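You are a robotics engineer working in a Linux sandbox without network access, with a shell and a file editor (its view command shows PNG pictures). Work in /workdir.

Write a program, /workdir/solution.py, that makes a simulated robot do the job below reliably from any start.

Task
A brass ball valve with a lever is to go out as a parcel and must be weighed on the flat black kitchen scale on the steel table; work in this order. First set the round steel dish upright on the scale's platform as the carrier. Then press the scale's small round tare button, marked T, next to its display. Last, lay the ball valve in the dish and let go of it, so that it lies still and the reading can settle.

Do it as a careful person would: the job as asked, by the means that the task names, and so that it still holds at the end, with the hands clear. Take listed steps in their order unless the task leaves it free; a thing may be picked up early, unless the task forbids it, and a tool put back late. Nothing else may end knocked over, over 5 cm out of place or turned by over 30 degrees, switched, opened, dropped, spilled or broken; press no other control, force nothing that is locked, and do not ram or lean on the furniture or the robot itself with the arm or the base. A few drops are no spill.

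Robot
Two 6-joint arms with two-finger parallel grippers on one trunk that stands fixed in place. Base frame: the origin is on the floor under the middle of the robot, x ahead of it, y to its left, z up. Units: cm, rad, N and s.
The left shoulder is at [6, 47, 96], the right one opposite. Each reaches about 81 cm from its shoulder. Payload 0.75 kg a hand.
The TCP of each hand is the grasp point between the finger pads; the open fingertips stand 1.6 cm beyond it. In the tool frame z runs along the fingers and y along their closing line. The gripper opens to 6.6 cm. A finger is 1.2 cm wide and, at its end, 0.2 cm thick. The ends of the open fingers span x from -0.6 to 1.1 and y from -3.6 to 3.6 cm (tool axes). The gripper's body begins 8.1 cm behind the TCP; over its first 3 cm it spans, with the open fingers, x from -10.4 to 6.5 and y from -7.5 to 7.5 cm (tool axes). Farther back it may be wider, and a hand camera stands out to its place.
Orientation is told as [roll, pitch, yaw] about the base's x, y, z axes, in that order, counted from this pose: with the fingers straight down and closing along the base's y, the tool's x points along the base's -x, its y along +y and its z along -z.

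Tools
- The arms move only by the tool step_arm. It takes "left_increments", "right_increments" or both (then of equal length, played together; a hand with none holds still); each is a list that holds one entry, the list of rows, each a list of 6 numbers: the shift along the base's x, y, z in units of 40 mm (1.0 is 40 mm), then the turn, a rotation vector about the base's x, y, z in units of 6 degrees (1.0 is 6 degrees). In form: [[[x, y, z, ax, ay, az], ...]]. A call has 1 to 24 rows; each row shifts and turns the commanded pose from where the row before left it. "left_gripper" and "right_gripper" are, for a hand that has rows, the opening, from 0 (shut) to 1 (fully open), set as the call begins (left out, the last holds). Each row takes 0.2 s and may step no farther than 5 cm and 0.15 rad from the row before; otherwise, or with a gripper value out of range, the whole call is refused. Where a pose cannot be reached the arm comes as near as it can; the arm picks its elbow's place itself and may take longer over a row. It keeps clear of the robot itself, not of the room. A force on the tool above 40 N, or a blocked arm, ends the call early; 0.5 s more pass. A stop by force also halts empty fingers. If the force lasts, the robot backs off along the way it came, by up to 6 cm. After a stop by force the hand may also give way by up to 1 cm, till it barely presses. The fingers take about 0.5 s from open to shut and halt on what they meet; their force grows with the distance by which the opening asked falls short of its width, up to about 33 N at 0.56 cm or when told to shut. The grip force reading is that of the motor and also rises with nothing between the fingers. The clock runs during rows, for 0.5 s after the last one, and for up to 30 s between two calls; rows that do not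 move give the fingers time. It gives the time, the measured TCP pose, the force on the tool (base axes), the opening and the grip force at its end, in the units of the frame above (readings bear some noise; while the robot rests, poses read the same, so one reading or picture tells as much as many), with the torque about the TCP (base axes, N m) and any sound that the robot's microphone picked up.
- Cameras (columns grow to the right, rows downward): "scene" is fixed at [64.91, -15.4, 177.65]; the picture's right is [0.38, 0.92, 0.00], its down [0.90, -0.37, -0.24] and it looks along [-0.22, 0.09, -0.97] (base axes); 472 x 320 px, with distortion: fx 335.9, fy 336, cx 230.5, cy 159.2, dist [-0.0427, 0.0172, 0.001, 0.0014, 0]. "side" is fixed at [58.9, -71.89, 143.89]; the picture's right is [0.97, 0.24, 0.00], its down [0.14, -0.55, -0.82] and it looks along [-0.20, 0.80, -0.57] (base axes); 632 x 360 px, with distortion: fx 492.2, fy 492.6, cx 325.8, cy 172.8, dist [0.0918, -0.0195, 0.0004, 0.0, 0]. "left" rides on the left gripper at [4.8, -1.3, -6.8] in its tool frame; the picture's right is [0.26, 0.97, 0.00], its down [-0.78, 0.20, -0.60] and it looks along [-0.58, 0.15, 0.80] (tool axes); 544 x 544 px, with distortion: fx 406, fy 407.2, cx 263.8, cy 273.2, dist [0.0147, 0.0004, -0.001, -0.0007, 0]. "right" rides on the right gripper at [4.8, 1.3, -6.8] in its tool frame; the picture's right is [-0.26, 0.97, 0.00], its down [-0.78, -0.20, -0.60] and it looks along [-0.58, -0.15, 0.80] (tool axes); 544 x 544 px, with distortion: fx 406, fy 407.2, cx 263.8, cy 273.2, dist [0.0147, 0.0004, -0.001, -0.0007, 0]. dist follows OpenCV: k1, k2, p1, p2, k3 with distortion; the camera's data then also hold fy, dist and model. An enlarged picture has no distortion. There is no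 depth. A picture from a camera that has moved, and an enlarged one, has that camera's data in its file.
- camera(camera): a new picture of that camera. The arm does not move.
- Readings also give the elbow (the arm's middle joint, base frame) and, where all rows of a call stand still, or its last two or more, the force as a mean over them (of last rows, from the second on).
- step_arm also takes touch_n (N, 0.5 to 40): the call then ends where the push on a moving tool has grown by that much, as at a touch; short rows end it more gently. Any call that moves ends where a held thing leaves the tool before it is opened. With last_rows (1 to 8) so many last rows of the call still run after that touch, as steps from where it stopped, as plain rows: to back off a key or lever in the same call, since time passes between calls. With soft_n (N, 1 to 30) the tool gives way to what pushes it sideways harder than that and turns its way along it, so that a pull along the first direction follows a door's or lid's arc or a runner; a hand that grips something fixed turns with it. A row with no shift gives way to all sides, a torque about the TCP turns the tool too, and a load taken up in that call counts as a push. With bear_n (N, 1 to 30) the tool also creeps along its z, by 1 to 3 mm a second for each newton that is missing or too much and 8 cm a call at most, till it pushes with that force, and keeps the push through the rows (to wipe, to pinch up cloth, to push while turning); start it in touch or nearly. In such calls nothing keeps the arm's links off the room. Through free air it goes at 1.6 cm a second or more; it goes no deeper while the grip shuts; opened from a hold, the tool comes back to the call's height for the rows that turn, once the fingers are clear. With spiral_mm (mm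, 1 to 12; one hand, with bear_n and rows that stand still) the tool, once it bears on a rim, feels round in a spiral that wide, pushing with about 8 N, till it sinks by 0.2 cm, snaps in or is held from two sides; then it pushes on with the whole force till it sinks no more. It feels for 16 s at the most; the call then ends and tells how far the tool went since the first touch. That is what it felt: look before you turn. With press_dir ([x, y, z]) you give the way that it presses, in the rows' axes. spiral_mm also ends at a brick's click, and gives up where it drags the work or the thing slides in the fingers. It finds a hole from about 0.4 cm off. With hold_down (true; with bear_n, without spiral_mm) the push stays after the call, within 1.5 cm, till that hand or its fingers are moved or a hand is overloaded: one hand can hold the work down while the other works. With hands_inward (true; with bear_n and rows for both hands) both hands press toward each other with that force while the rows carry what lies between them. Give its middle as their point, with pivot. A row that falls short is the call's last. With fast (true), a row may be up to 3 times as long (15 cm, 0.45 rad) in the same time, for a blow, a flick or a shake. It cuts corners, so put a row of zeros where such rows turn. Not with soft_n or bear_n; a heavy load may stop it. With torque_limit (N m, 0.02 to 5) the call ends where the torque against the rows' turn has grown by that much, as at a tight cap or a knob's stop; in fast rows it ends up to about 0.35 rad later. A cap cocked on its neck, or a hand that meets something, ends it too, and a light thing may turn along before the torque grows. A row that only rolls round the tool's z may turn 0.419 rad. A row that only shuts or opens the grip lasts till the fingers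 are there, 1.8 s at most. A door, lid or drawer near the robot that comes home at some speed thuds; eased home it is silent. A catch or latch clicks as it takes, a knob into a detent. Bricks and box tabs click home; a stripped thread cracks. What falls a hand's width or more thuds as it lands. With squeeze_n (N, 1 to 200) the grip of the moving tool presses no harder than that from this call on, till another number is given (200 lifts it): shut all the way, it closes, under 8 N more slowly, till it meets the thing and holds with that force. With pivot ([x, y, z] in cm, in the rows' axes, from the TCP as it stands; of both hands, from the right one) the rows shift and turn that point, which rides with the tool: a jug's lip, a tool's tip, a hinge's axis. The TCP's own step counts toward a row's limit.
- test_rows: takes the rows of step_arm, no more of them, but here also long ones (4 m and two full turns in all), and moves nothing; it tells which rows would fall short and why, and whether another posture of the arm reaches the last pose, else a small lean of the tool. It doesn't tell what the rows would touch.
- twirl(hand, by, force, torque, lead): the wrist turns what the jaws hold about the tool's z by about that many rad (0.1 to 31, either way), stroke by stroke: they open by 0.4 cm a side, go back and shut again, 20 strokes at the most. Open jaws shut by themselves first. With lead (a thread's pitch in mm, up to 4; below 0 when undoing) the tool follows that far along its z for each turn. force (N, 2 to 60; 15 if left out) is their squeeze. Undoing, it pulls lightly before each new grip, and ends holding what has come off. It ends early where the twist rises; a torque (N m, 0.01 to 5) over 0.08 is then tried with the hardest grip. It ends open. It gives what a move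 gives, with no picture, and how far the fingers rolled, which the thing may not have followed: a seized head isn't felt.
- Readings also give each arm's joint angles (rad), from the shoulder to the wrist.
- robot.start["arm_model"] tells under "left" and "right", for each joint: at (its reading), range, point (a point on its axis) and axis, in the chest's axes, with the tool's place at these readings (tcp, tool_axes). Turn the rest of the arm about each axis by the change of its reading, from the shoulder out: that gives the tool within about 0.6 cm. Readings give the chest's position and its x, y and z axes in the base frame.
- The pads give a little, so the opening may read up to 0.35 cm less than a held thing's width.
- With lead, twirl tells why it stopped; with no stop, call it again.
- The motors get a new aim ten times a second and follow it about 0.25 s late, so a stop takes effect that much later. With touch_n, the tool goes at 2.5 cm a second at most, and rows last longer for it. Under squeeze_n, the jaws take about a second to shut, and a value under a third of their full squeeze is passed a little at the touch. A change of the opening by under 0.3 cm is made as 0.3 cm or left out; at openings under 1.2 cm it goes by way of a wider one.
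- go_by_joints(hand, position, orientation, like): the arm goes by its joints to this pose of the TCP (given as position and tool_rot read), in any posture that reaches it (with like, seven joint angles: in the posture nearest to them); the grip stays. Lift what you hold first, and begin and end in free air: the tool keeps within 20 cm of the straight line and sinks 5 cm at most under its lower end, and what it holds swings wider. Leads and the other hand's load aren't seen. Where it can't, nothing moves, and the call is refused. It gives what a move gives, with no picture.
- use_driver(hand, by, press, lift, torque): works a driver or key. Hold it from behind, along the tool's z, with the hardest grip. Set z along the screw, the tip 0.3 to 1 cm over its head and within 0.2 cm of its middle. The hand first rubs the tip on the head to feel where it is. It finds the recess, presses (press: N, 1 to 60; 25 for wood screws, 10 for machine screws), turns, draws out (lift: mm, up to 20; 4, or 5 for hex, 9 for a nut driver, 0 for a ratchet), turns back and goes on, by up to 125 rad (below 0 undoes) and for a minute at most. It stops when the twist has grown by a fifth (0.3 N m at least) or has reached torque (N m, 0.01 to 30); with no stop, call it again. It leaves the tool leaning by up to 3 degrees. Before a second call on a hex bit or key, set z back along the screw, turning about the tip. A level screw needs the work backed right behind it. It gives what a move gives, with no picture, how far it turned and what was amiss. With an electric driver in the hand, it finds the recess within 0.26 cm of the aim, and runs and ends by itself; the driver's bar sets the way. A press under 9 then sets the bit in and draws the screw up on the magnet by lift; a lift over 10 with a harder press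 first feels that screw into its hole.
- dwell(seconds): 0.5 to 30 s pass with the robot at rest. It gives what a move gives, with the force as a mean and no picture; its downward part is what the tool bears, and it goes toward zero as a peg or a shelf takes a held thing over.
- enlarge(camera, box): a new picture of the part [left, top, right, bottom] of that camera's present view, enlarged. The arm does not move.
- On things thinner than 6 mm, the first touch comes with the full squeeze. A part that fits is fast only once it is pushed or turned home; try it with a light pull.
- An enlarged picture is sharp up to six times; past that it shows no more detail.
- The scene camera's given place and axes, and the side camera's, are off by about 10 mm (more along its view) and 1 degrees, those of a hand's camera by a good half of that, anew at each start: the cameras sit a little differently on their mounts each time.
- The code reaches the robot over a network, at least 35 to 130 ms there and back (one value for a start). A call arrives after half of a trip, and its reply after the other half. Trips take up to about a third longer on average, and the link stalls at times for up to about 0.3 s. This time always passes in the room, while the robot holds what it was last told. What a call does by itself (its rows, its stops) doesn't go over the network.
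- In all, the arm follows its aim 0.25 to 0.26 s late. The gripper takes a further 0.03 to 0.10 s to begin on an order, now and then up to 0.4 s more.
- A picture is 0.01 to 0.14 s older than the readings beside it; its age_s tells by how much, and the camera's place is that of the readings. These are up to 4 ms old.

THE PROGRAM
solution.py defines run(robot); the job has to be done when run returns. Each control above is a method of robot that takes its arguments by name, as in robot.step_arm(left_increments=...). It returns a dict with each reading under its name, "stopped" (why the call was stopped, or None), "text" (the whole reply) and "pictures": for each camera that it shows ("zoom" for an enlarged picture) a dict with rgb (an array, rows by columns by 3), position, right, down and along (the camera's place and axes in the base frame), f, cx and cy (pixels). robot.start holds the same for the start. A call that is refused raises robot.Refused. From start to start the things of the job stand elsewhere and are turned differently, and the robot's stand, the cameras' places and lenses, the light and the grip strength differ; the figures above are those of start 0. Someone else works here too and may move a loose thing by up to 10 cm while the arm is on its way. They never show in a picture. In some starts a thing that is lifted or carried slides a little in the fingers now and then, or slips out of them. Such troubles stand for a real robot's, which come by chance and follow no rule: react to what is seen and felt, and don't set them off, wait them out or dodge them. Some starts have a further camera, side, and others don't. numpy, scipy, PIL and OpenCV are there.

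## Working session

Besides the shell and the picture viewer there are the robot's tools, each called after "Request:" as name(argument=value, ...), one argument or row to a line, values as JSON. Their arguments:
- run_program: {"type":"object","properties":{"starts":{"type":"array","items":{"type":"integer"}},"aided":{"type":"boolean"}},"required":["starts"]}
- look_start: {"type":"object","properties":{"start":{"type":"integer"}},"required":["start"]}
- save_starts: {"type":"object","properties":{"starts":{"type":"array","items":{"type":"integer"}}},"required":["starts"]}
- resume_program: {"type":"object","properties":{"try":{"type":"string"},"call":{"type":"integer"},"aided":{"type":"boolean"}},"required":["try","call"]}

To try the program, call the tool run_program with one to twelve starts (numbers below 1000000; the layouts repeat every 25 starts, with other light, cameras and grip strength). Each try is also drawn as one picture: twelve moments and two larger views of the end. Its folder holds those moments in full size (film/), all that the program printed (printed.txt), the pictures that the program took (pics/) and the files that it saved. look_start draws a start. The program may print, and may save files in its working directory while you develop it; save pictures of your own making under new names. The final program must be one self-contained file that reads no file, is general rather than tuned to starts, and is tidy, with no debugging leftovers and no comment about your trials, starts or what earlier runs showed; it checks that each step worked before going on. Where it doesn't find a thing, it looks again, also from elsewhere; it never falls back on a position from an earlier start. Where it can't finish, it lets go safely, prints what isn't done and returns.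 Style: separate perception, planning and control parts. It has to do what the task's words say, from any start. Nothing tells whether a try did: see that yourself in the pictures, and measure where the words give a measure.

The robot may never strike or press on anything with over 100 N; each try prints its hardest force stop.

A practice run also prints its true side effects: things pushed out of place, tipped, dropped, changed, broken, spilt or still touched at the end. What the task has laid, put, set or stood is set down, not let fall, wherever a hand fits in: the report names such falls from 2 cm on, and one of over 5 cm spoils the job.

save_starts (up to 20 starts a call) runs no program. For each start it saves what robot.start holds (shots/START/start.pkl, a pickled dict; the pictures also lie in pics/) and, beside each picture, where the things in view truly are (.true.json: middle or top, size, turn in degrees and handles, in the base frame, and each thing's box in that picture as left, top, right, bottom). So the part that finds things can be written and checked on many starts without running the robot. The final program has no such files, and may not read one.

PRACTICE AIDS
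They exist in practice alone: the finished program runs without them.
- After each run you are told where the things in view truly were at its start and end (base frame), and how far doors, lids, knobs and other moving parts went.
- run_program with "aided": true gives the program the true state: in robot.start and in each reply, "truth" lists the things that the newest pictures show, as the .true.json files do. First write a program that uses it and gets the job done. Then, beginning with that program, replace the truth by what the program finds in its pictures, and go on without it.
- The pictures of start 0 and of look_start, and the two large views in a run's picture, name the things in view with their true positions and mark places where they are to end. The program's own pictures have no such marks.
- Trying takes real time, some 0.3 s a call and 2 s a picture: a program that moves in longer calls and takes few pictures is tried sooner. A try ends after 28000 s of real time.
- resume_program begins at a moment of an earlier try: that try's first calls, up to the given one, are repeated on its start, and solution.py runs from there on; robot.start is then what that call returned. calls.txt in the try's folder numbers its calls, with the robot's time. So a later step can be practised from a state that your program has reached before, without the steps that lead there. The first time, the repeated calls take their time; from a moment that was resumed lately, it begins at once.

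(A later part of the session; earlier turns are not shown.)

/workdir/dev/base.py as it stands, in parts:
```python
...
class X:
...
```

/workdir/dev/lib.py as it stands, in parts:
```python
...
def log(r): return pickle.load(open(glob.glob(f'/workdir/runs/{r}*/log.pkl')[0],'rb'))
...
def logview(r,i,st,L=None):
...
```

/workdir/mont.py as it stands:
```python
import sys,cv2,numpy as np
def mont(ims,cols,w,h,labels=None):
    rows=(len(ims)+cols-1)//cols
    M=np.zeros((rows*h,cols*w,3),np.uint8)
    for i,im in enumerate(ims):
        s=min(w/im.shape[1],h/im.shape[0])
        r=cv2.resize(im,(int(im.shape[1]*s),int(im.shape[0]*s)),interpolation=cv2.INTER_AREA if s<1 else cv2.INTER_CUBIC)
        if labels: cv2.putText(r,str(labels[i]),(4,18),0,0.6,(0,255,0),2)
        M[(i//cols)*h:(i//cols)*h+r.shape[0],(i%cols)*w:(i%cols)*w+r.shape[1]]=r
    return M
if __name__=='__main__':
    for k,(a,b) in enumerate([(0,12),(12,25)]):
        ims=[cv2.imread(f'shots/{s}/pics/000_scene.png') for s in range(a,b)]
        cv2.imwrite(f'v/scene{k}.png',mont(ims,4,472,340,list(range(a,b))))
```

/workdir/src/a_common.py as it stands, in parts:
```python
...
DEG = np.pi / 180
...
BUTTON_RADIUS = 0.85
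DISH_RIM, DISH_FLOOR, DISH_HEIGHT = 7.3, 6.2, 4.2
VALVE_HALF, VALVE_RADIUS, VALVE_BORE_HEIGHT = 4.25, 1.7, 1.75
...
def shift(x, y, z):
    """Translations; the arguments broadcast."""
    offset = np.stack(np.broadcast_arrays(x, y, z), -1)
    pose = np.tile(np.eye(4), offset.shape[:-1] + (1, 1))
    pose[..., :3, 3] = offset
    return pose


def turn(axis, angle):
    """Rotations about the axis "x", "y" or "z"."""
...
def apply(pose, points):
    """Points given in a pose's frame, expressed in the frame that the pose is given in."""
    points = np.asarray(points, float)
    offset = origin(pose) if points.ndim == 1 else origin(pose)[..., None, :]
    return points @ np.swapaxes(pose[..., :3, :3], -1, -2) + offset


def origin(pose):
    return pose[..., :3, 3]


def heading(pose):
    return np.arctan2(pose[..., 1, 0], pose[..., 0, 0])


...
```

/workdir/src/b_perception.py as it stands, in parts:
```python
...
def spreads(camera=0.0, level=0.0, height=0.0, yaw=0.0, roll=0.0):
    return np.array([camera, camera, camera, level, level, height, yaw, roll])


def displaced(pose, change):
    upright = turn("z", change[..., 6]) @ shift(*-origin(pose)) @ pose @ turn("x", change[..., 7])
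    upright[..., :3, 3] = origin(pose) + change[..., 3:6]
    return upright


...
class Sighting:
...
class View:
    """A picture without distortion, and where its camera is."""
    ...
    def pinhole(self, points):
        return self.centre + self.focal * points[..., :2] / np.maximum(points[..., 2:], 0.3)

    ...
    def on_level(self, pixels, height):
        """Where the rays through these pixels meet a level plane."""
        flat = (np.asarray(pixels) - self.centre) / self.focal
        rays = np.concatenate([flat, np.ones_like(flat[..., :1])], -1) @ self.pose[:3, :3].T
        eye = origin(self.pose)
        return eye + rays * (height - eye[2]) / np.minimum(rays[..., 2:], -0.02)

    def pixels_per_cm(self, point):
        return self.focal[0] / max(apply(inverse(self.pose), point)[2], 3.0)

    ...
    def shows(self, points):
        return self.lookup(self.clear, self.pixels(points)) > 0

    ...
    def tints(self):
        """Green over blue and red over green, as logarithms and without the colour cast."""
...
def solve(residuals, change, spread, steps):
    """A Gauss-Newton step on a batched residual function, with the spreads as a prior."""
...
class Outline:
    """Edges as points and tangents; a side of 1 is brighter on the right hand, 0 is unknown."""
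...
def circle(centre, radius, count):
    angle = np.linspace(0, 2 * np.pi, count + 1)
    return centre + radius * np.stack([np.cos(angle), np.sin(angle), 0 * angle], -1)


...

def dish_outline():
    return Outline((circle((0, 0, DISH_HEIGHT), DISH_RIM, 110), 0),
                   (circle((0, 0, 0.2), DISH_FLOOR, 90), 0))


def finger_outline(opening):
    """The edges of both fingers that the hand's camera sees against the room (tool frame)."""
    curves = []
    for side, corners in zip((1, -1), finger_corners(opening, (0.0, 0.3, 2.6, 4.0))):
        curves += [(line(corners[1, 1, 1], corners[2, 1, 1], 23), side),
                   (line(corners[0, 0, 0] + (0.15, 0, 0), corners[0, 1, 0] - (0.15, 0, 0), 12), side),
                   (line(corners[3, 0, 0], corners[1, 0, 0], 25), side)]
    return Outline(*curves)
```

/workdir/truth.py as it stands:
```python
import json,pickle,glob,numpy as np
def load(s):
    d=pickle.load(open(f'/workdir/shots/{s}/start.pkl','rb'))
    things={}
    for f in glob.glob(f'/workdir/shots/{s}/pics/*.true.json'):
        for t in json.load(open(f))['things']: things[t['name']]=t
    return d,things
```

View /workdir/v/b.png

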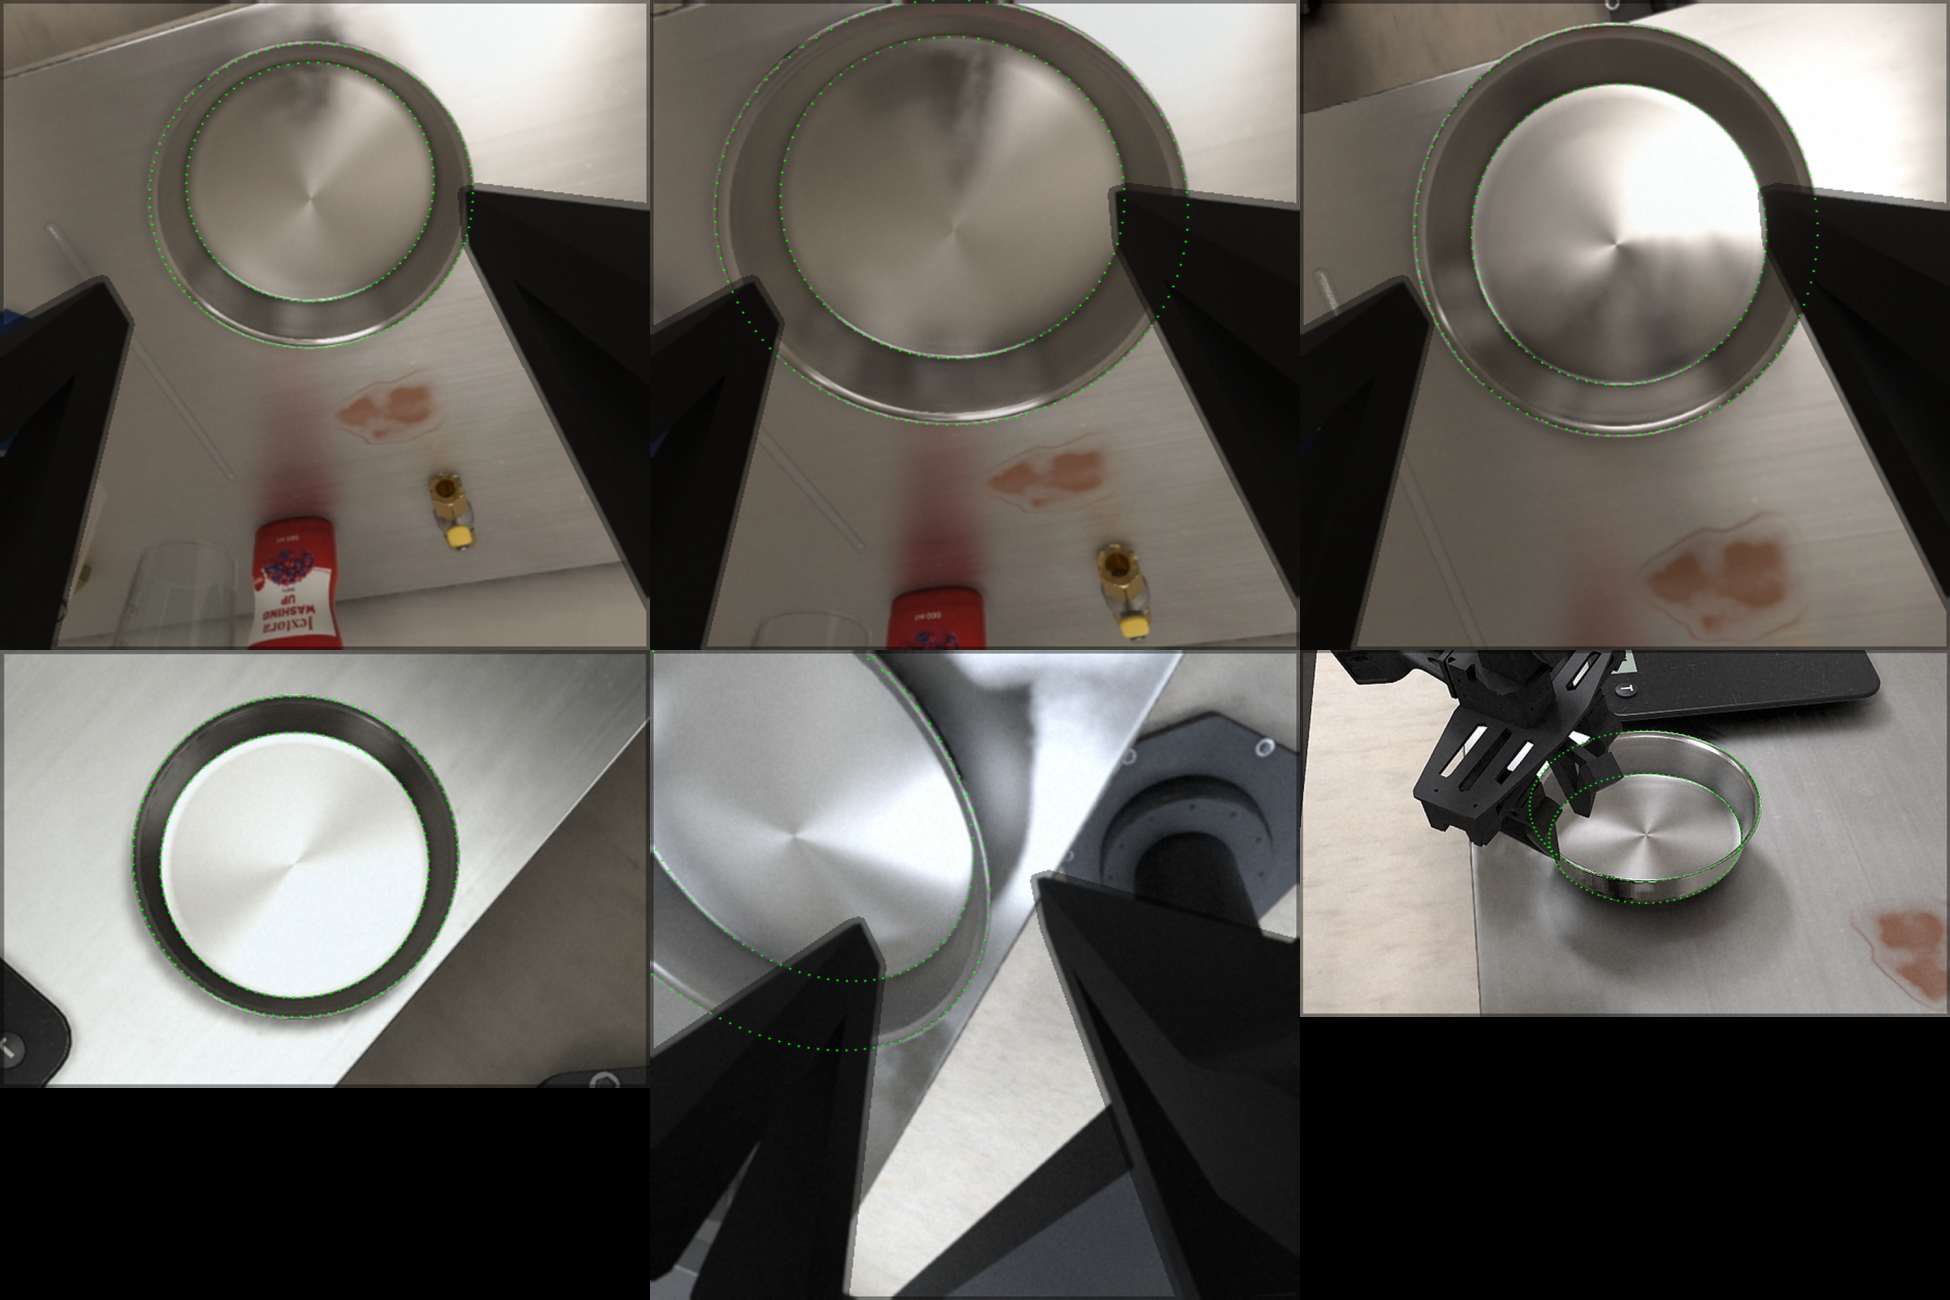

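```bash
cd /workdir && python - <<'E'
import re
p='src/a_common.py'; s=open(p).read()
s=s.replace("DISH_RIM, DISH_FLOOR, DISH_HEIGHT = 7.3, 6.2, 4.2","DISH_RIM, DISH_HEIGHT = 7.4, 4.1\nDISH_FLOOR, DISH_FLOOR_EDGE = 6.3, 1.17")
open(p,'w').write(s)
p='src/b_perception.py'; s=open(p).read()
a=s.index("def dish_outline"); b=s.index("def finger_outline")
s=s[:a]+'''def dish_outline(eye):
    """The dish's rim, and as much of its floor's edge as the eye (dish frame) sees over the rim."""
    floor = circle((0, 0, DISH_FLOOR_EDGE), DISH_FLOOR, 90)
    over_rim = floor + (eye - floor) * (DISH_HEIGHT - DISH_FLOOR_EDGE) / (eye[2] - DISH_FLOOR_EDGE)
    seen = np.flatnonzero(np.linalg.norm(over_rim[:-1, :2], axis=1) < DISH_RIM - 0.3)
    return Outline((circle((0, 0, DISH_HEIGHT), DISH_RIM, 110), 0),
                   *[(floor[i:i + 2], 0) for i in seen])


'''+s[b:]
s+='''

def rings(*sections, sides=12):
    """Points round the x axis, for sections given as place and radius."""
    angle = np.arange(sides) * 2 * np.pi / sides
    return np.concatenate([np.stack([x + 0 * angle, radius * np.sin(angle), radius * np.cos(angle)], -1)
                           for x, radius in sections])


def slab(outline, low, high):
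    """A level plate with this half outline, mirrored in y."""
    return np.array([(x, side * y, z) for x, y in outline for side in (-1, 1) for z in (low, high)])


def valve_parts(m=(1.65,1.5,1.7,4.4,.85,2.75,3.3,4.25,.7,2.7,.65)):
    a,r,g0,g1,gw,z0,z1,L,sr,sz,pw=m
    return (
    (rings((-L, .9*r), (-L+.15, r), (-a, r), sides=6), 1.0),
    (rings((a, r), (L-.15, r), (L, .9*r), sides=6), 1.0),
    (rings((-a, 1.15), (-0.6, VALVE_RADIUS), (0.6, VALVE_RADIUS), (a, 1.15)), 0.0),
    (rings((1.5, sr), (sz, sr), (sz+.7, 0.5), sides=8)[:, ::-1], 0.0),
    (slab(((0.0, pw), (g0, pw)), sz, sz+.15), 0.0),
    (slab(((g0, gw), (g1-gw, gw), (g1-.3*gw, .7*gw), (g1, 0.25*gw)), z0, z1), 1.6),
)
VALVE_PARTS=valve_parts()


def ramp(values, low, high):
    return np.clip((values - low) / (high - low), 0, 1)


def brass_tones(view):
    """About 1 on brass, 1.6 on the lever's yellow grip and 0 elsewhere."""
    yellow, red = view.tints()
    yellow = yellow - 1.5 * np.maximum(red - 0.3, 0)
    return (ramp(yellow, 0.12, 0.28) + 0.6 * ramp(yellow, 0.44, 0.58)).astype(np.float32)


class ValvePatch:
    """The part of a picture round a guessed place, compared with renderings of the valve."""
    SIZE, PIXELS_PER_CM = 256, 14.0

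    def __init__(self, view, tones, place):
        self.view = view
        self.zoom = self.PIXELS_PER_CM / view.pixels_per_cm(place)
        self.corner = view.pixels(place) - self.SIZE / 2 / self.zoom
        warp = np.c_[self.zoom * np.eye(2), -self.zoom * self.corner]
        trust = view.clear * (1 - 0.7 * ramp(view.rgb.min(2), 200, 235) * (tones < 0.5))
        self.tones, self.trust = (
            cv2.pyrDown(cv2.warpAffine(image.astype(np.float32), warp, (self.SIZE, self.SIZE)))
            for image in (tones, trust))

    def render(self, relative):
        image = np.zeros((self.SIZE, self.SIZE), np.float32)
        parts = [(apply(relative, points), tone) for points, tone in VALVE_PARTS]
        for points, tone in sorted(parts, key=lambda part: -np.linalg.norm(part[0].mean(0))):
            pixels = ((self.view.pinhole(points) - self.corner) * self.zoom).clip(-2000, 2000)
            hull = cv2.convexHull((16 * pixels).astype(np.int32))
            cv2.fillConvexPoly(image, hull, tone, cv2.LINE_8, 4)
        return cv2.pyrDown(image)

    def likeness(self, pose, change):
        drawn = self.render(self.view.relative(pose, change))
        near = cv2.GaussianBlur(drawn, (0, 0), 9) > 0.01
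        weight = self.trust * np.where(near, 1.0, 0.3)
        shown = (drawn * (self.trust > 0.1)).sum() / (drawn.sum() + 1e-6)
        overlap = 2 * (weight * drawn * self.tones).sum()
        return min(1, shown / 0.5) * overlap / ((weight * (drawn ** 2 + self.tones ** 2)).sum() + 1e-6)

    def slide(self, pose):
        """The pose moved over the table to where it best covers the patch, and its merit."""
        drawn = cv2.pyrDown(self.render(self.view.relative(pose, np.zeros(8))))[12:-12, 12:-12]
        tones, trust = (cv2.pyrDown(image) for image in (self.tones * self.trust, self.trust))
        merit = (2 * cv2.matchTemplate(tones, drawn, cv2.TM_CCORR)
                 - cv2.matchTemplate(trust, drawn ** 2, cv2.TM_CCORR))
        _, best, _, where = cv2.minMaxLoc(merit)
        pixel = self.view.pixels(origin(pose)) + (np.array(where) - 12) * 4 / self.zoom
        return best, shift(*(self.view.on_level(pixel, pose[2, 3]) - origin(pose))) @ pose

    def refine(self, pose, spread):
        reach = self.view.focal[0] / self.view.pixels_per_cm(origin(pose))
        change = np.zeros(8)
        for blur in (3.0, 3.0, 2.0, 2.0, 1.4, 1.4, 1.0, 1.0, 1.0):
            def misses(changes):
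                return np.array([cv2.GaussianBlur(self.trust * (self.render(relative) - self.tones),
                                                  (0, 0), blur).ravel()
                                 for relative in self.view.relative(pose, changes)]) / 0.7

            steps = 0.07 * blur * np.array([*[1 / reach] * 3, 1, 1, 1, 0.3, 0.4])
            change = solve(misses, change, spread, steps)
        return Sighting(displaced(pose, change), change[:3], self.likeness(pose, change))


def fit_valve(view, tones, place, spread):
    """The best fit of the valve near a place, standing on its foot or lying on a side."""
    patch = ValvePatch(view, tones, place)
    fits = []
    for roll, count, doubt in ((0.0, 3, 0.0), (105 * DEG, 1, 0.03), (-105 * DEG, 1, 0.03)):
        poses = shift(*place) @ turn("z", np.arange(0, 360, 15) * DEG) @ turn("x", roll)
        seeds = sorted(map(patch.slide, poses), key=lambda seed: -seed[0])[:count]
        free = spread + spreads(yaw=30 * DEG, roll=20 * DEG if roll else 0.0)
        for _, pose in seeds:
            fit = patch.refine(pose, free)
            fits.append(replace(fit, score=fit.score - doubt))
    return max(fits, key=lambda fit: fit.score)
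'''
open(p,'w').write(s)
E
cat >> dev/lib.py <<'E'
def drawvalve(v,f,im=None,z=1,crop=True):
    if im is None: im=cv2.resize((v.rgb[...,::-1]*(0.6+0.4*v.clear[...,None])).astype(np.uint8),None,fx=z,fy=z,interpolation=cv2.INTER_CUBIC)
    M=v.relative(f.pose,np.r_[f.camera_turn,np.zeros(5)])
    for P,t in VALVE_PARTS:
        h=cv2.convexHull((((v.pinhole(apply(M,P))+.5)*z-.5)*16).clip(-1e5,1e5).astype(np.int32)); cv2.polylines(im,[h],True,(0,255,0) if t else (255,128,0),1,cv2.LINE_AA,4)
    if crop:
        u=(v.pinhole(origin(M))*z).astype(int); r=int(7*z*v.focal[0]/M[2,3]); 
        c=im[max(0,u[1]-r):max(0,u[1]+r),max(0,u[0]-r):max(0,u[0]+r)]
        if c.size: im=c
    return im
def rollof(T): return np.arctan2(T[2,1],T[2,2])
E
cat > /tmp/b.py <<'E'
exec(open('/workdir/dev/lib.py').read())
V=[]
for r,st,idx in [('004',10,[20,23,26,29,32,35,38,41,44,47,50,55,57]),('003',0,[35,44,47])]:
    L=log(r); V+=[logview(r,i,st,L) for i in idx]
F=[];ims=[]
for v,T in V:
    tones=brass_tones(v); t=T['ball valve']; t0=time.time()
    n,lab,stt,cen=cv2.connectedComponentsWithStats(cv2.dilate((tones>.7).astype(np.uint8),np.ones((3,3)),iterations=int(2*v.pixels_per_cm(np.array(t['centre'])))))
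    k=1+stt[1:,4].argmax(); pl=v.on_level(cen[k],87.3); pl[2]=86.75
    f=fit_valve(v,tones,pl,spreads(4*DEG,3,.7)); F.append((ValvePatch(v,tones,origin(f.pose)),f))
    print('%.2f'%f.score,origin(f.pose)-t['centre']+[0,0,.45],'%.1f'%(heading(f.pose)/DEG-t['yaw']),'roll %.0f'%(rollof(f.pose)/DEG),f.camera_turn/DEG,'%.1f'%(time.time()-t0))
    ims.append(drawvalve(v,f,z=2))
cv2.imwrite('v/b.png',mont(ims,4,450,400))
m=np.array((1.65,1.5,1.7,4.4,.85,2.75,3.3,4.25,.7,2.7,.65)); C=[np.r_[f.camera_turn,np.zeros(5)] for _,f in F]
for it in range(8):
    A=np.eye(11)*4; b=np.zeros(11); sp=spreads(5*DEG,3,1.,.5)
    for k,(p,f) in enumerate(F):
        def res(m,c):
            global VALVE_PARTS; VALVE_PARTS=valve_parts(m); return cv2.GaussianBlur(p.trust*(p.render(p.view.relative(f.pose,c))-p.tones),(0,0),1).ravel()/.7
        reach=np.linalg.norm(origin(f.pose)-origin(p.view.pose)); st=.07*np.array([*[1/reach]*3,1,1,1,.3,.4])
        for _ in range(2): C[k]=solve(lambda cs:np.array([res(m,c) for c in cs]),C[k],sp,st)
        r0=res(m,C[k]); Jm=np.array([(res(m+.07*e,C[k])-res(m-.07*e,C[k]))/.14 for e in np.eye(11)]); Jc=np.array([(res(m,C[k]+st*e)-res(m,C[k]-st*e))/(2*st@e) for e in np.eye(8)[:7]])
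        H=np.linalg.inv(Jc@Jc.T+np.diag(sp[:7]**-2)); X=Jm@Jc.T
        A+=Jm@Jm.T-X@H@X.T; b+=Jm@r0-X@H@(Jc@r0+C[k][:7]/sp[:7]**2)
    A[7,7]+=1e9; m=m-np.linalg.solve(A,b); VALVE_PARTS=valve_parts(m); print(m,np.mean([p.likeness(f.pose,c) for (p,f),c in zip(F,C)]))
for (p,f),c,(v,T) in zip(F,C,V): print(origin(displaced(f.pose,c))-T['ball valve']['centre']+[0,0,.45],c[:3]/DEG,'%.2f'%p.likeness(f.pose,c))
E
python /tmp/b.py
```

```text
0.97 [ 0.19  0.21 -0.67] 0.6 roll 0 [ 2.27  1.04 -1.52] 0.3
0.98 [-0.29  0.04 -0.6 ] -2.3 roll 0 [ 2.36  3.39 -3.69] 0.2
0.95 [0.14 0.43 0.02] 0.4 roll 0 [ 5.18  0.36 -1.64] 0.3
0.96 [-0.43  0.52  0.07] 0.3 roll 0 [ 4.18  1.92 -1.81] 0.3
0.98 [-0.31  0.22 -0.29] 1.3 roll 0 [ 3.34  2.4  -1.1 ] 0.3
0.97 [ 0.06  0.56 -0.13] -0.1 roll 0 [ 7.02  1.48 -2.8 ] 0.3
0.98 [-0.09  0.52 -0.26] 0.8 roll 0 [ 5.94  1.48 -1.56] 0.3
0.95 [ 0.31  1.21 -0.09] -3.3 roll 0 [10.25  1.07 -7.88] 0.3
0.98 [ 0.05  0.47 -0.11] 13.3 roll 0 [-0.63  2.11 10.15] 0.4
0.98 [ 0.23 -0.25  0.14] 4.8 roll 0 [-1.26  0.21  3.03] 0.2
0.97 [0.27 0.17 0.24] 5.6 roll 0 [-1.26 -0.11  4.87] 0.3
0.90 [0.21 2.12 2.83] 4.5 roll 0 [ 2.81  1.75 -1.97] 0.3
0.98 [-0.25  2.3  -2.19] -0.1 roll 0 [ 1.12  1.06 -0.16] 0.4
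0.93 [-0.88 -0.21  1.34] 0.6 roll 0 [ 0.01 -2.22  2.12] 0.4
0.97 [ 0.42 -0.54  0.57] -0.8 roll 0 [ 0.72 -4.1  -0.01] 0.4
0.97 [0.51 1.   0.28] 9.5 roll 0 [ 1.76 -7.19 10.14] 0.3
[1.71 1.52 1.64 4.36 0.81 3.01 3.43 4.25 0.76 2.69 0.72] 0.9668676121528508
[1.72 1.53 1.63 4.36 0.8  3.09 3.47 4.25 0.83 2.6  0.73] 0.9694663839646223
[1.72 1.53 1.6  4.34 0.81 3.14 3.5  4.25 0.86 2.6  0.71] 0.9695089466621221
[1.72 1.55 1.61 4.36 0.81 3.16 3.52 4.25 0.84 2.64 0.73] 0.9693341958036245
[1.73 1.55 1.6  4.33 0.81 3.13 3.54 4.25 0.84 2.65 0.72] 0.96972433863396
[1.72 1.54 1.6  4.34 0.81 3.1  3.52 4.25 0.85 2.63 0.72] 0.9696834960447145
[1.73 1.54 1.62 4.35 0.8  3.06 3.53 4.25 0.86 2.61 0.72] 0.9698157028380441
[1.73 1.54 1.61 4.31 0.8  3.07 3.55 4.25 0.85 2.62 0.73] 0.9694485972468325
[ 0.11  0.5  -0.92] [2.79 0.84 1.13] 0.98
[-0.36  0.16 -0.78] [ 2.59  3.94 -2.76] 0.98
[-0.07  0.55 -0.14] [4.67 0.48 2.77] 0.96
[-0.33  0.87 -0.29] [3.3  2.05 1.4 ] 0.97
[-0.14  0.69 -0.6 ] [4.57 1.45 1.36] 0.97
[ 0.1   0.95 -0.14] [ 9.63  1.73 -3.46] 0.97
[-0.01  1.37 -0.34] [10.47  1.74 -3.36] 0.98
[ 0.47  1.96 -0.07] [ 13.78   2.01 -12.46] 0.95
[ 0.11  0.82 -0.28] [ 1.99  2.21 11.1 ] 0.98
[ 0.31 -0.06 -0.06] [0.41 0.05 2.96] 0.99
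[0.55 0.52 0.13] [-0.48 -0.95  9.92] 0.97
[2.43 3.72 5.06] [ 5.41 -1.09 -1.25] 0.91
[-1.07  3.09 -3.97] [ 1.76  1.67 -0.25] 0.99
[-0.21  0.35  2.11] [ 1.25 -3.93  2.4 ] 0.97
[ 0.14 -0.21 -0.06] [ 0.76 -2.47  1.33] 0.98
[-0.02  1.09 -0.25] [ 0.9  -3.25 12.38] 0.98
```

View /workdir/v/b.png

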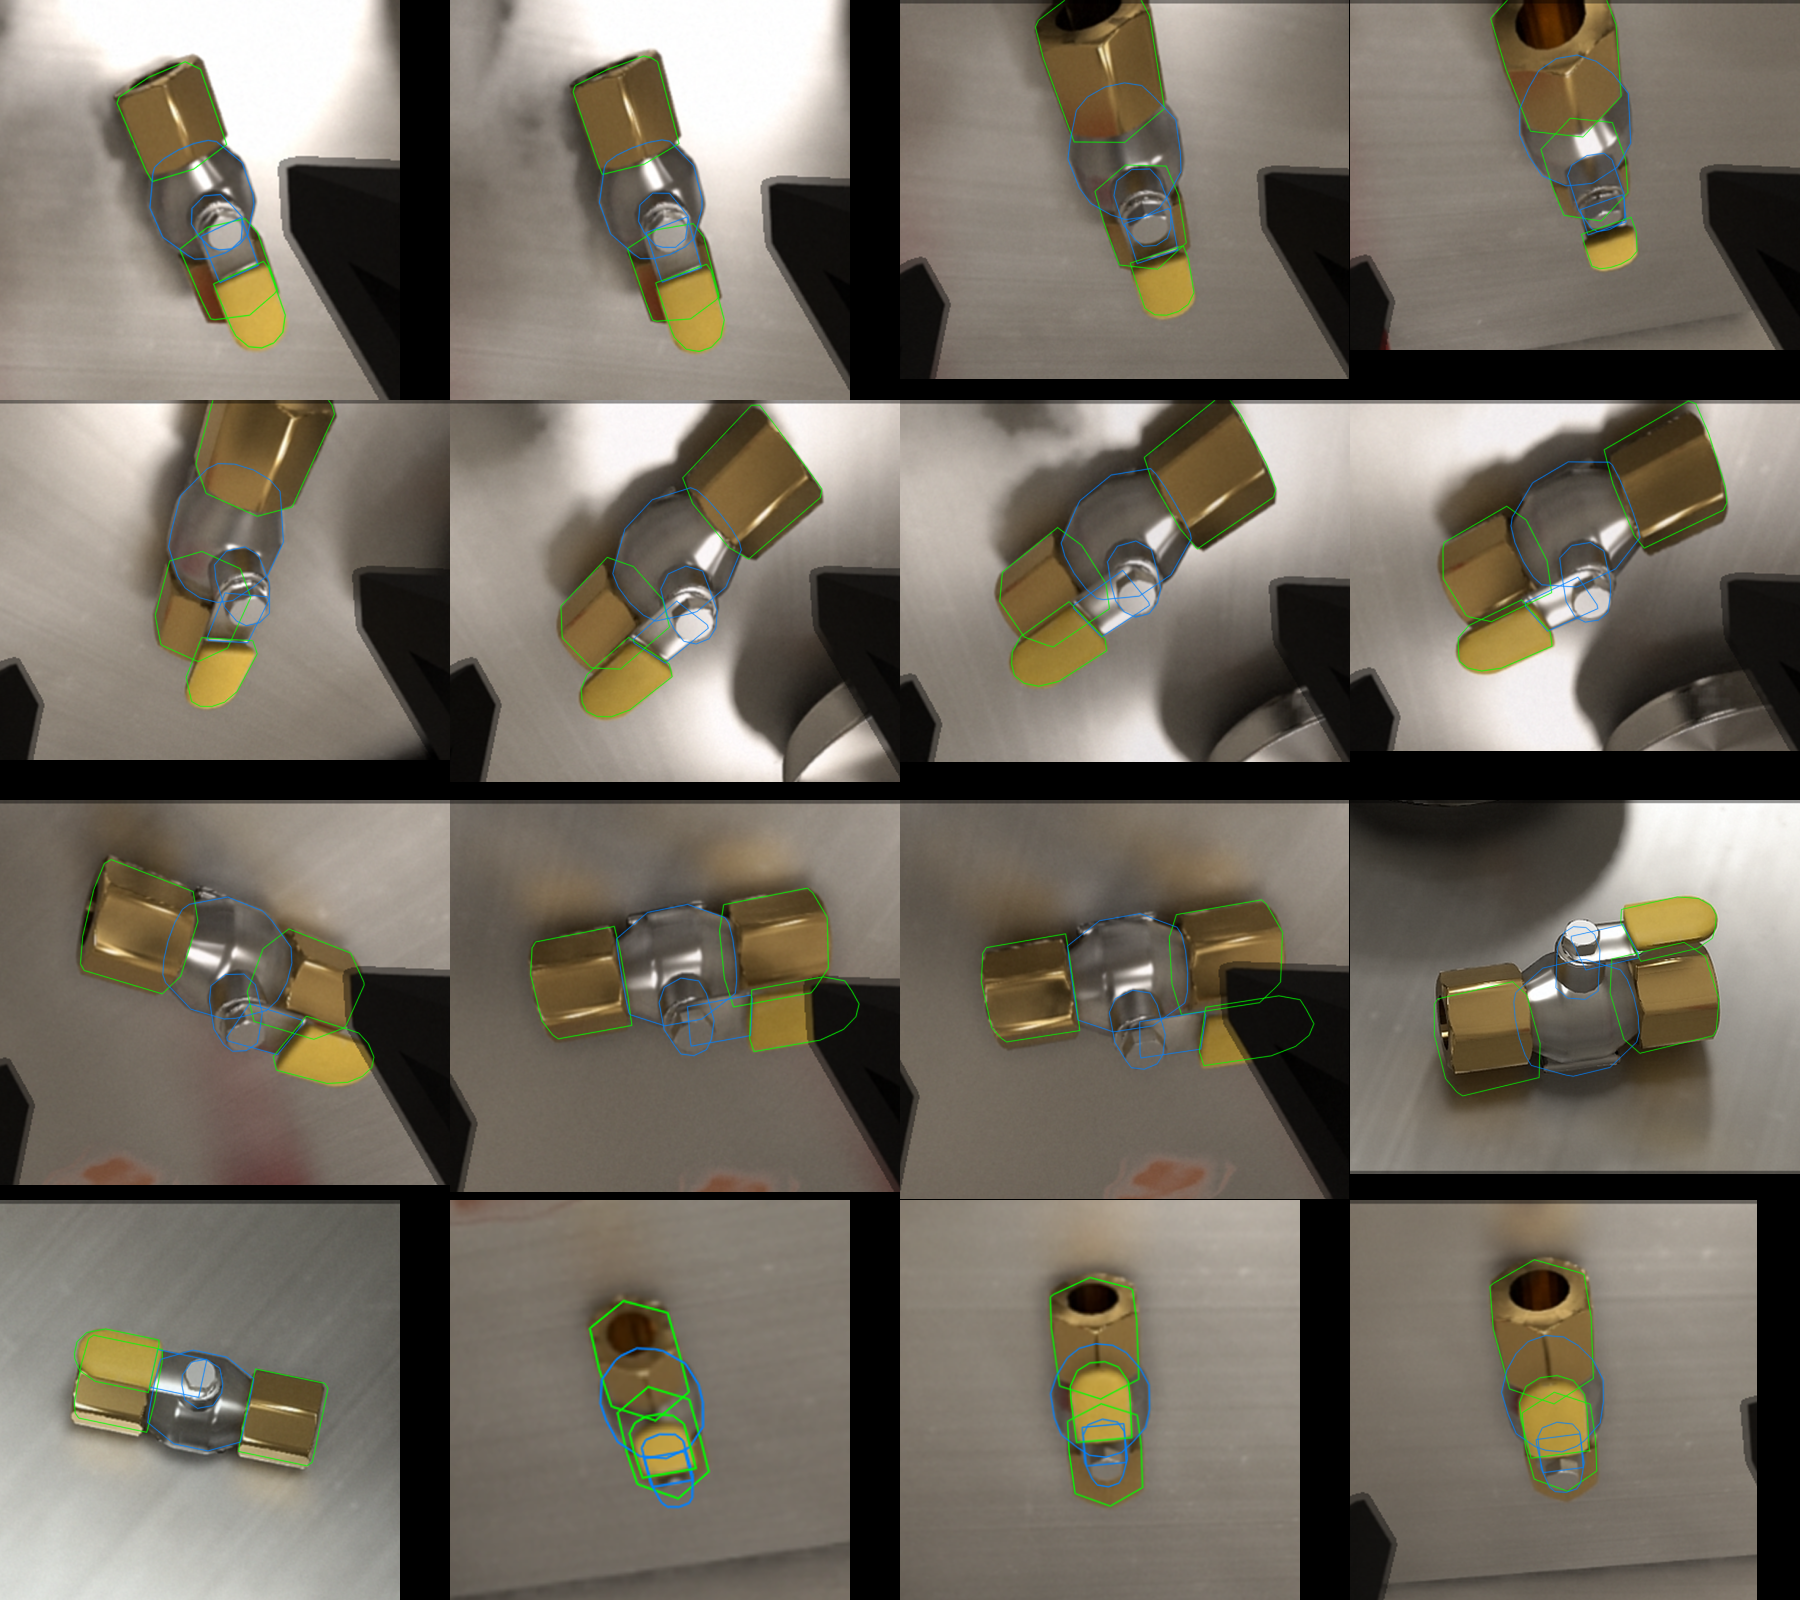

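```bash
cd /workdir && python - <<'E'
p='src/b_perception.py'; s=open(p).read()
a=s.index("def valve_parts"); b=s.index("def ramp")
s=s[:a]+'''# The valve's convex parts (two nuts, body, stem, lever, grip), each with its tone in brass_tones.
VALVE_PARTS = (
    (rings((-VALVE_HALF, 1.38), (-4.1, 1.53), (-1.72, 1.53), sides=6), 1.0),
    (rings((1.72, 1.53), (4.1, 1.53), (VALVE_HALF, 1.38), sides=6), 1.0),
    (rings((-1.72, 1.15), (-0.6, VALVE_RADIUS), (0.6, VALVE_RADIUS), (1.72, 1.15)), 0.0),
    (rings((1.5, 0.75), (2.7, 0.75), (3.45, 0.5), sides=8)[:, ::-1], 0.0),
    (slab(((0.0, 0.7), (1.63, 0.7)), 2.7, 2.9), 0.0),
    (slab(((1.63, 0.81), (3.55, 0.81), (4.1, 0.57), (4.35, 0.2)), 2.95, 3.45), 1.6),
)


'''+s[b:]
s=s.replace("for relative in self.view.relative(pose, changes)]) / 0.7","for relative in self.view.relative(pose, changes)]) * blur / 4")
s+='''

def brass_places(view, tones, height):
    """Places on a level where brass shows, each fit for the valve's middle; likeliest first."""
    count, _, stats, centres = cv2.connectedComponentsWithStats(
        ((tones > 0.6) & (view.clear > 0)).astype(np.uint8))
    places = view.on_level(centres[1:], height + 0.8)
    areas = np.array([stats[i + 1, cv2.CC_STAT_AREA] / view.pixels_per_cm(places[i]) ** 2
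                      for i in range(count - 1)])
    groups = []
    free = (areas > 0.3) & (areas < 60) & (abs(places[:, 0] - 58) < 40) & (abs(places[:, 1]) < 65)
    while free.any() and len(groups) < 5:
        largest = np.flatnonzero(free)[areas[free].argmax()]
        apart = np.linalg.norm(centres[1:] - centres[1 + largest], axis=1)
        group = free & (apart < 8 * view.pixels_per_cm(places[largest]))
        middle = np.average(centres[1:][group], 0, np.sqrt(areas[group]))
        groups.append(view.on_level(middle, height + 0.8) - (0, 0, 0.8))
        free &= ~group
    return groups
'''
open(p,'w').write(s)
E
cat > /tmp/b.py <<'E'
exec(open('/workdir/dev/lib.py').read())
V=[]
for r,st,idx in [('004',10,[20,23,26,29,32,35,38,41,44,47,50,55,57]),('003',0,[35,44,47])]:
    L=log(r); V+=[logview(r,i,st,L) for i in idx]
for s in range(40):
    d,T=load(s); V.append((View(d['pictures']['scene']),T))
ims=[]
for k,(v,T) in enumerate(V):
    tones=brass_tones(v); t=T['ball valve']; t0=time.time()
    F=sorted([fit_valve(v,tones,pl,spreads(4*DEG if k<16 else 0,3,.7)) for pl in brass_places(v,tones,86.75)],key=lambda f:-f.score)
    if not F: print(k,'none'); continue
    f=F[0]
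    print(k-16,np.array([f.score for f in F]),origin(f.pose)-t['centre']+[0,0,.45],'%.1f'%((heading(f.pose)/DEG-t['yaw']+180)%360-180),'roll %.0f'%(rollof(f.pose)/DEG),f.camera_turn/DEG,'%.1f'%(time.time()-t0))
E
python /tmp/b.py
```

```text
-16 [0.98] [ 0.26 -0.01 -0.58] 0.7 roll 0 [ 1.44  0.5  -1.5 ] 0.3
-15 [0.98] [ 0.1   0.16 -0.52] 2.3 roll 0 [2.5  0.16 0.52] 0.3
-14 [0.96] [-0.04  0.12 -0.14] 2.7 roll 0 [2.09 0.35 0.03] 0.3
-13 [0.97] [-0.3   0.46 -0.09] 3.0 roll 0 [ 1.74  0.35 -0.19] 0.3
-12 [0.98] [-0.17 -0.04 -0.33] 4.4 roll 0 [1.81 0.26 0.8 ] 0.3
-11 [0.98] [ 0.03  0.21 -0.29] 2.5 roll 0 [ 4.55  1.05 -0.09] 0.3
-10 [0.98] [-0.04  0.12 -0.29] 4.7 roll 0 [4.02 0.85 1.6 ] 0.3
-9 [0.95] [ 0.01  0.65 -0.22] 6.1 roll 0 [8.09 0.52 0.94] 0.3
-8 [0.98] [ 0.3   0.19 -0.08] 3.6 roll 0 [1.3  0.84 1.6 ] 0.3
-7 [0.98] [-0.    0.01  0.03] 4.1 roll 0 [0.69 1.57 2.14] 0.4
-6 [0.97] [0.19 0.14 0.13] 1.1 roll 0 [ 0.77 -0.01  0.88] 0.3
-5 [0.9] [0.63 1.95 0.59] 7.8 roll 0 [ 2.02 -1.04  0.52] 0.3
-4 [0.97] [ 0.35  1.88 -0.42] 1.2 roll 0 [0.56 0.68 0.43] 0.3
-3 [0.95 0.14] [ 0.11 -0.3   0.14] 0.3 roll 0 [ 0.07 -1.45  1.79] 0.6
-2 [0.97] [-0.11 -0.57 -0.06] -0.6 roll 0 [ 0.32 -1.79  0.21] 0.3
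-1 [0.97] [-0.02 -0.51 -0.23] -1.8 roll 0 [ 0.07 -1.84 -0.75] 0.3
0 [0.93 0.04] [-0.57 -0.85 -0.47] -0.4 roll 0 [0. 0. 0.] 0.5
1 [0.9] [-0.13 -1.26 -0.27] -3.1 roll 0 [0. 0. 0.] 0.2
2 [0.88] [-1.28 -0.12 -0.21] -0.6 roll 0 [0. 0. 0.] 0.3
3 [0.89 0.17] [ 2.22  0.43 -0.68] 2.4 roll 0 [0. 0. 0.] 0.5
4 [0.95 0.45] [ 0.42 -0.79  0.15] -0.5 roll 0 [0. 0. 0.] 0.5
5 [0.89] [ 0.13 -0.43 -0.47] 1.7 roll 0 [0. 0. 0.] 0.3
6 [0.94] [ 1.36 -0.46 -0.5 ] -0.3 roll 0 [0. 0. 0.] 0.3
7 [0.9] [-1.67 -0.89 -0.57] 2.2 roll 0 [0. 0. 0.] 0.2
8 [0.86] [ 1.72  0.41 -0.15] 1.5 roll 0 [0. 0. 0.] 0.3
9 [0.89] [ 1.47 -1.85 -0.49] -0.6 roll 0 [0. 0. 0.] 0.2
10 [0.91] [ 1.56  0.68 -0.53] 0.7 roll 0 [0. 0. 0.] 0.3
11 [0.94] [-0.73 -0.85 -0.32] -0.8 roll 0 [0. 0. 0.] 0.2
12 [0.96] [ 1.12 -0.91  0.1 ] -0.7 roll 0 [0. 0. 0.] 0.3
13 [0.86] [-0.81 -1.6  -0.07] 2.0 roll 0 [0. 0. 0.] 0.2
14 [0.89 0.57] [-1.21  0.72 -0.01] -7.2 roll 0 [0. 0. 0.] 0.5
15 [0.9 0.2] [-0.21 -2.2  -0.2 ] -0.6 roll 0 [0. 0. 0.] 0.5
16 [0.91 0.5 ] [-1.6  -0.24 -0.44] 1.6 roll 0 [0. 0. 0.] 0.5
17 [0.88] [-2.34 -0.14  0.14] 3.6 roll 0 [0. 0. 0.] 0.3
18 [0.96] [ 0.7  -1.64  0.41] 0.6 roll 0 [0. 0. 0.] 0.2
19 [0.89] [ 0.49  1.33 -0.05] 0.4 roll 0 [0. 0. 0.] 0.2
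20 [0.9] [ 0.69 -0.12 -0.47] -3.6 roll 0 [0. 0. 0.] 0.3
21 [0.95] [ 0.78  1.33 -0.43] -0.4 roll 0 [0. 0. 0.] 0.3
22 [0.84 0.55] [-1.15  0.87  0.25] 2.7 roll 0 [0. 0. 0.] 0.4
23 [0.92] [-0.79 -0.35 -0.31] 0.9 roll 0 [0. 0. 0.] 0.2
24 [0.94] [-0.92 -1.09  0.4 ] -1.7 roll 0 [0. 0. 0.] 0.2
25 [0.95] [ 0.21 -1.28  0.17] 0.6 roll 0 [0. 0. 0.] 0.2
26 [0.8  0.46] [ 0.32  1.3  -0.48] 3.9 roll 0 [0. 0. 0.] 0.5
27 [0.92] [-1.65 -0.84 -0.67] 0.3 roll 0 [0. 0. 0.] 0.2
28 [0.85 0.22] [-0.3   0.13 -0.12] 3.0 roll 0 [0. 0. 0.] 0.4
29 [0.94 0.57] [-1.04  0.37  0.28] -0.3 roll 0 [0. 0. 0.] 0.4
30 [0.91 0.23] [-0.34 -1.35 -0.05] 2.4 roll 0 [0. 0. 0.] 0.5
31 [0.94] [ 1.05 -1.5   0.73] 2.0 roll 0 [0. 0. 0.] 0.2
32 [0.89] [ 0.09  2.21 -0.72] 1.3 roll 0 [0. 0. 0.] 0.3
33 [0.88] [ 0.09  0.85 -0.42] 0.6 roll 0 [0. 0. 0.] 0.3
34 [0.95] [ 1.    1.32 -0.21] -0.9 roll 0 [0. 0. 0.] 0.3
35 [0.89] [ 0.37  2.49 -0.51] 1.6 roll 0 [0. 0. 0.] 0.3
36 [0.9  0.15] [-0.68 -0.42 -0.26] 0.1 roll 0 [0. 0. 0.] 0.5
37 [0.93] [-1.73 -1.1  -0.88] 0.4 roll 0 [0. 0. 0.] 0.2
38 [0.95] [-0.33 -1.64 -0.2 ] -0.3 roll 0 [0. 0. 0.] 0.2
39 [0.93] [-0.62 -0.24 -0.1 ] 2.8 roll 0 [0. 0. 0.] 0.2
```

```bash
cd /workdir && cat > /tmp/b.py <<'E'
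exec(open('/workdir/dev/lib.py').read())
ims=[]
V=[logview('003',i,0)[0:1]+(np.array([72,-32.8]),) for i in (35,44,53)]+[logview('004',i,10)[0:1]+(np.array([77,-22.3]),) for i in (20,44,107)]
for s in range(40):
    d,T=load(s); b=np.array(T['kitchen scale']['centre'][:2])+(20,-44)
    for n in ('scene','side','right'): V.append((View(d['pictures'][n]),b))
for v,b in V:
    u=v.pixels(np.r_[b,93]).astype(int); r=int(16*v.pixels_per_cm(np.r_[b,93]))
    if not v.shows(np.r_[b,86]): continue
    y,red=v.tints(); f=red-1.0*np.maximum(y,0)
    im=v.rgb[...,::-1].astype(np.uint8).copy(); g=cv2.applyColorMap((f*170).clip(0,255).astype(np.uint8),cv2.COLORMAP_JET)
    sl=np.s_[max(0,u[1]-r):u[1]+r,max(0,u[0]-r):u[0]+r]
    if im[sl].size: ims+=[im[sl],g[sl]]
print(len(ims))
cv2.imwrite('v/b.png',mont(ims[:72],10,190,190))
E
python /tmp/b.py
```

```text
204
```

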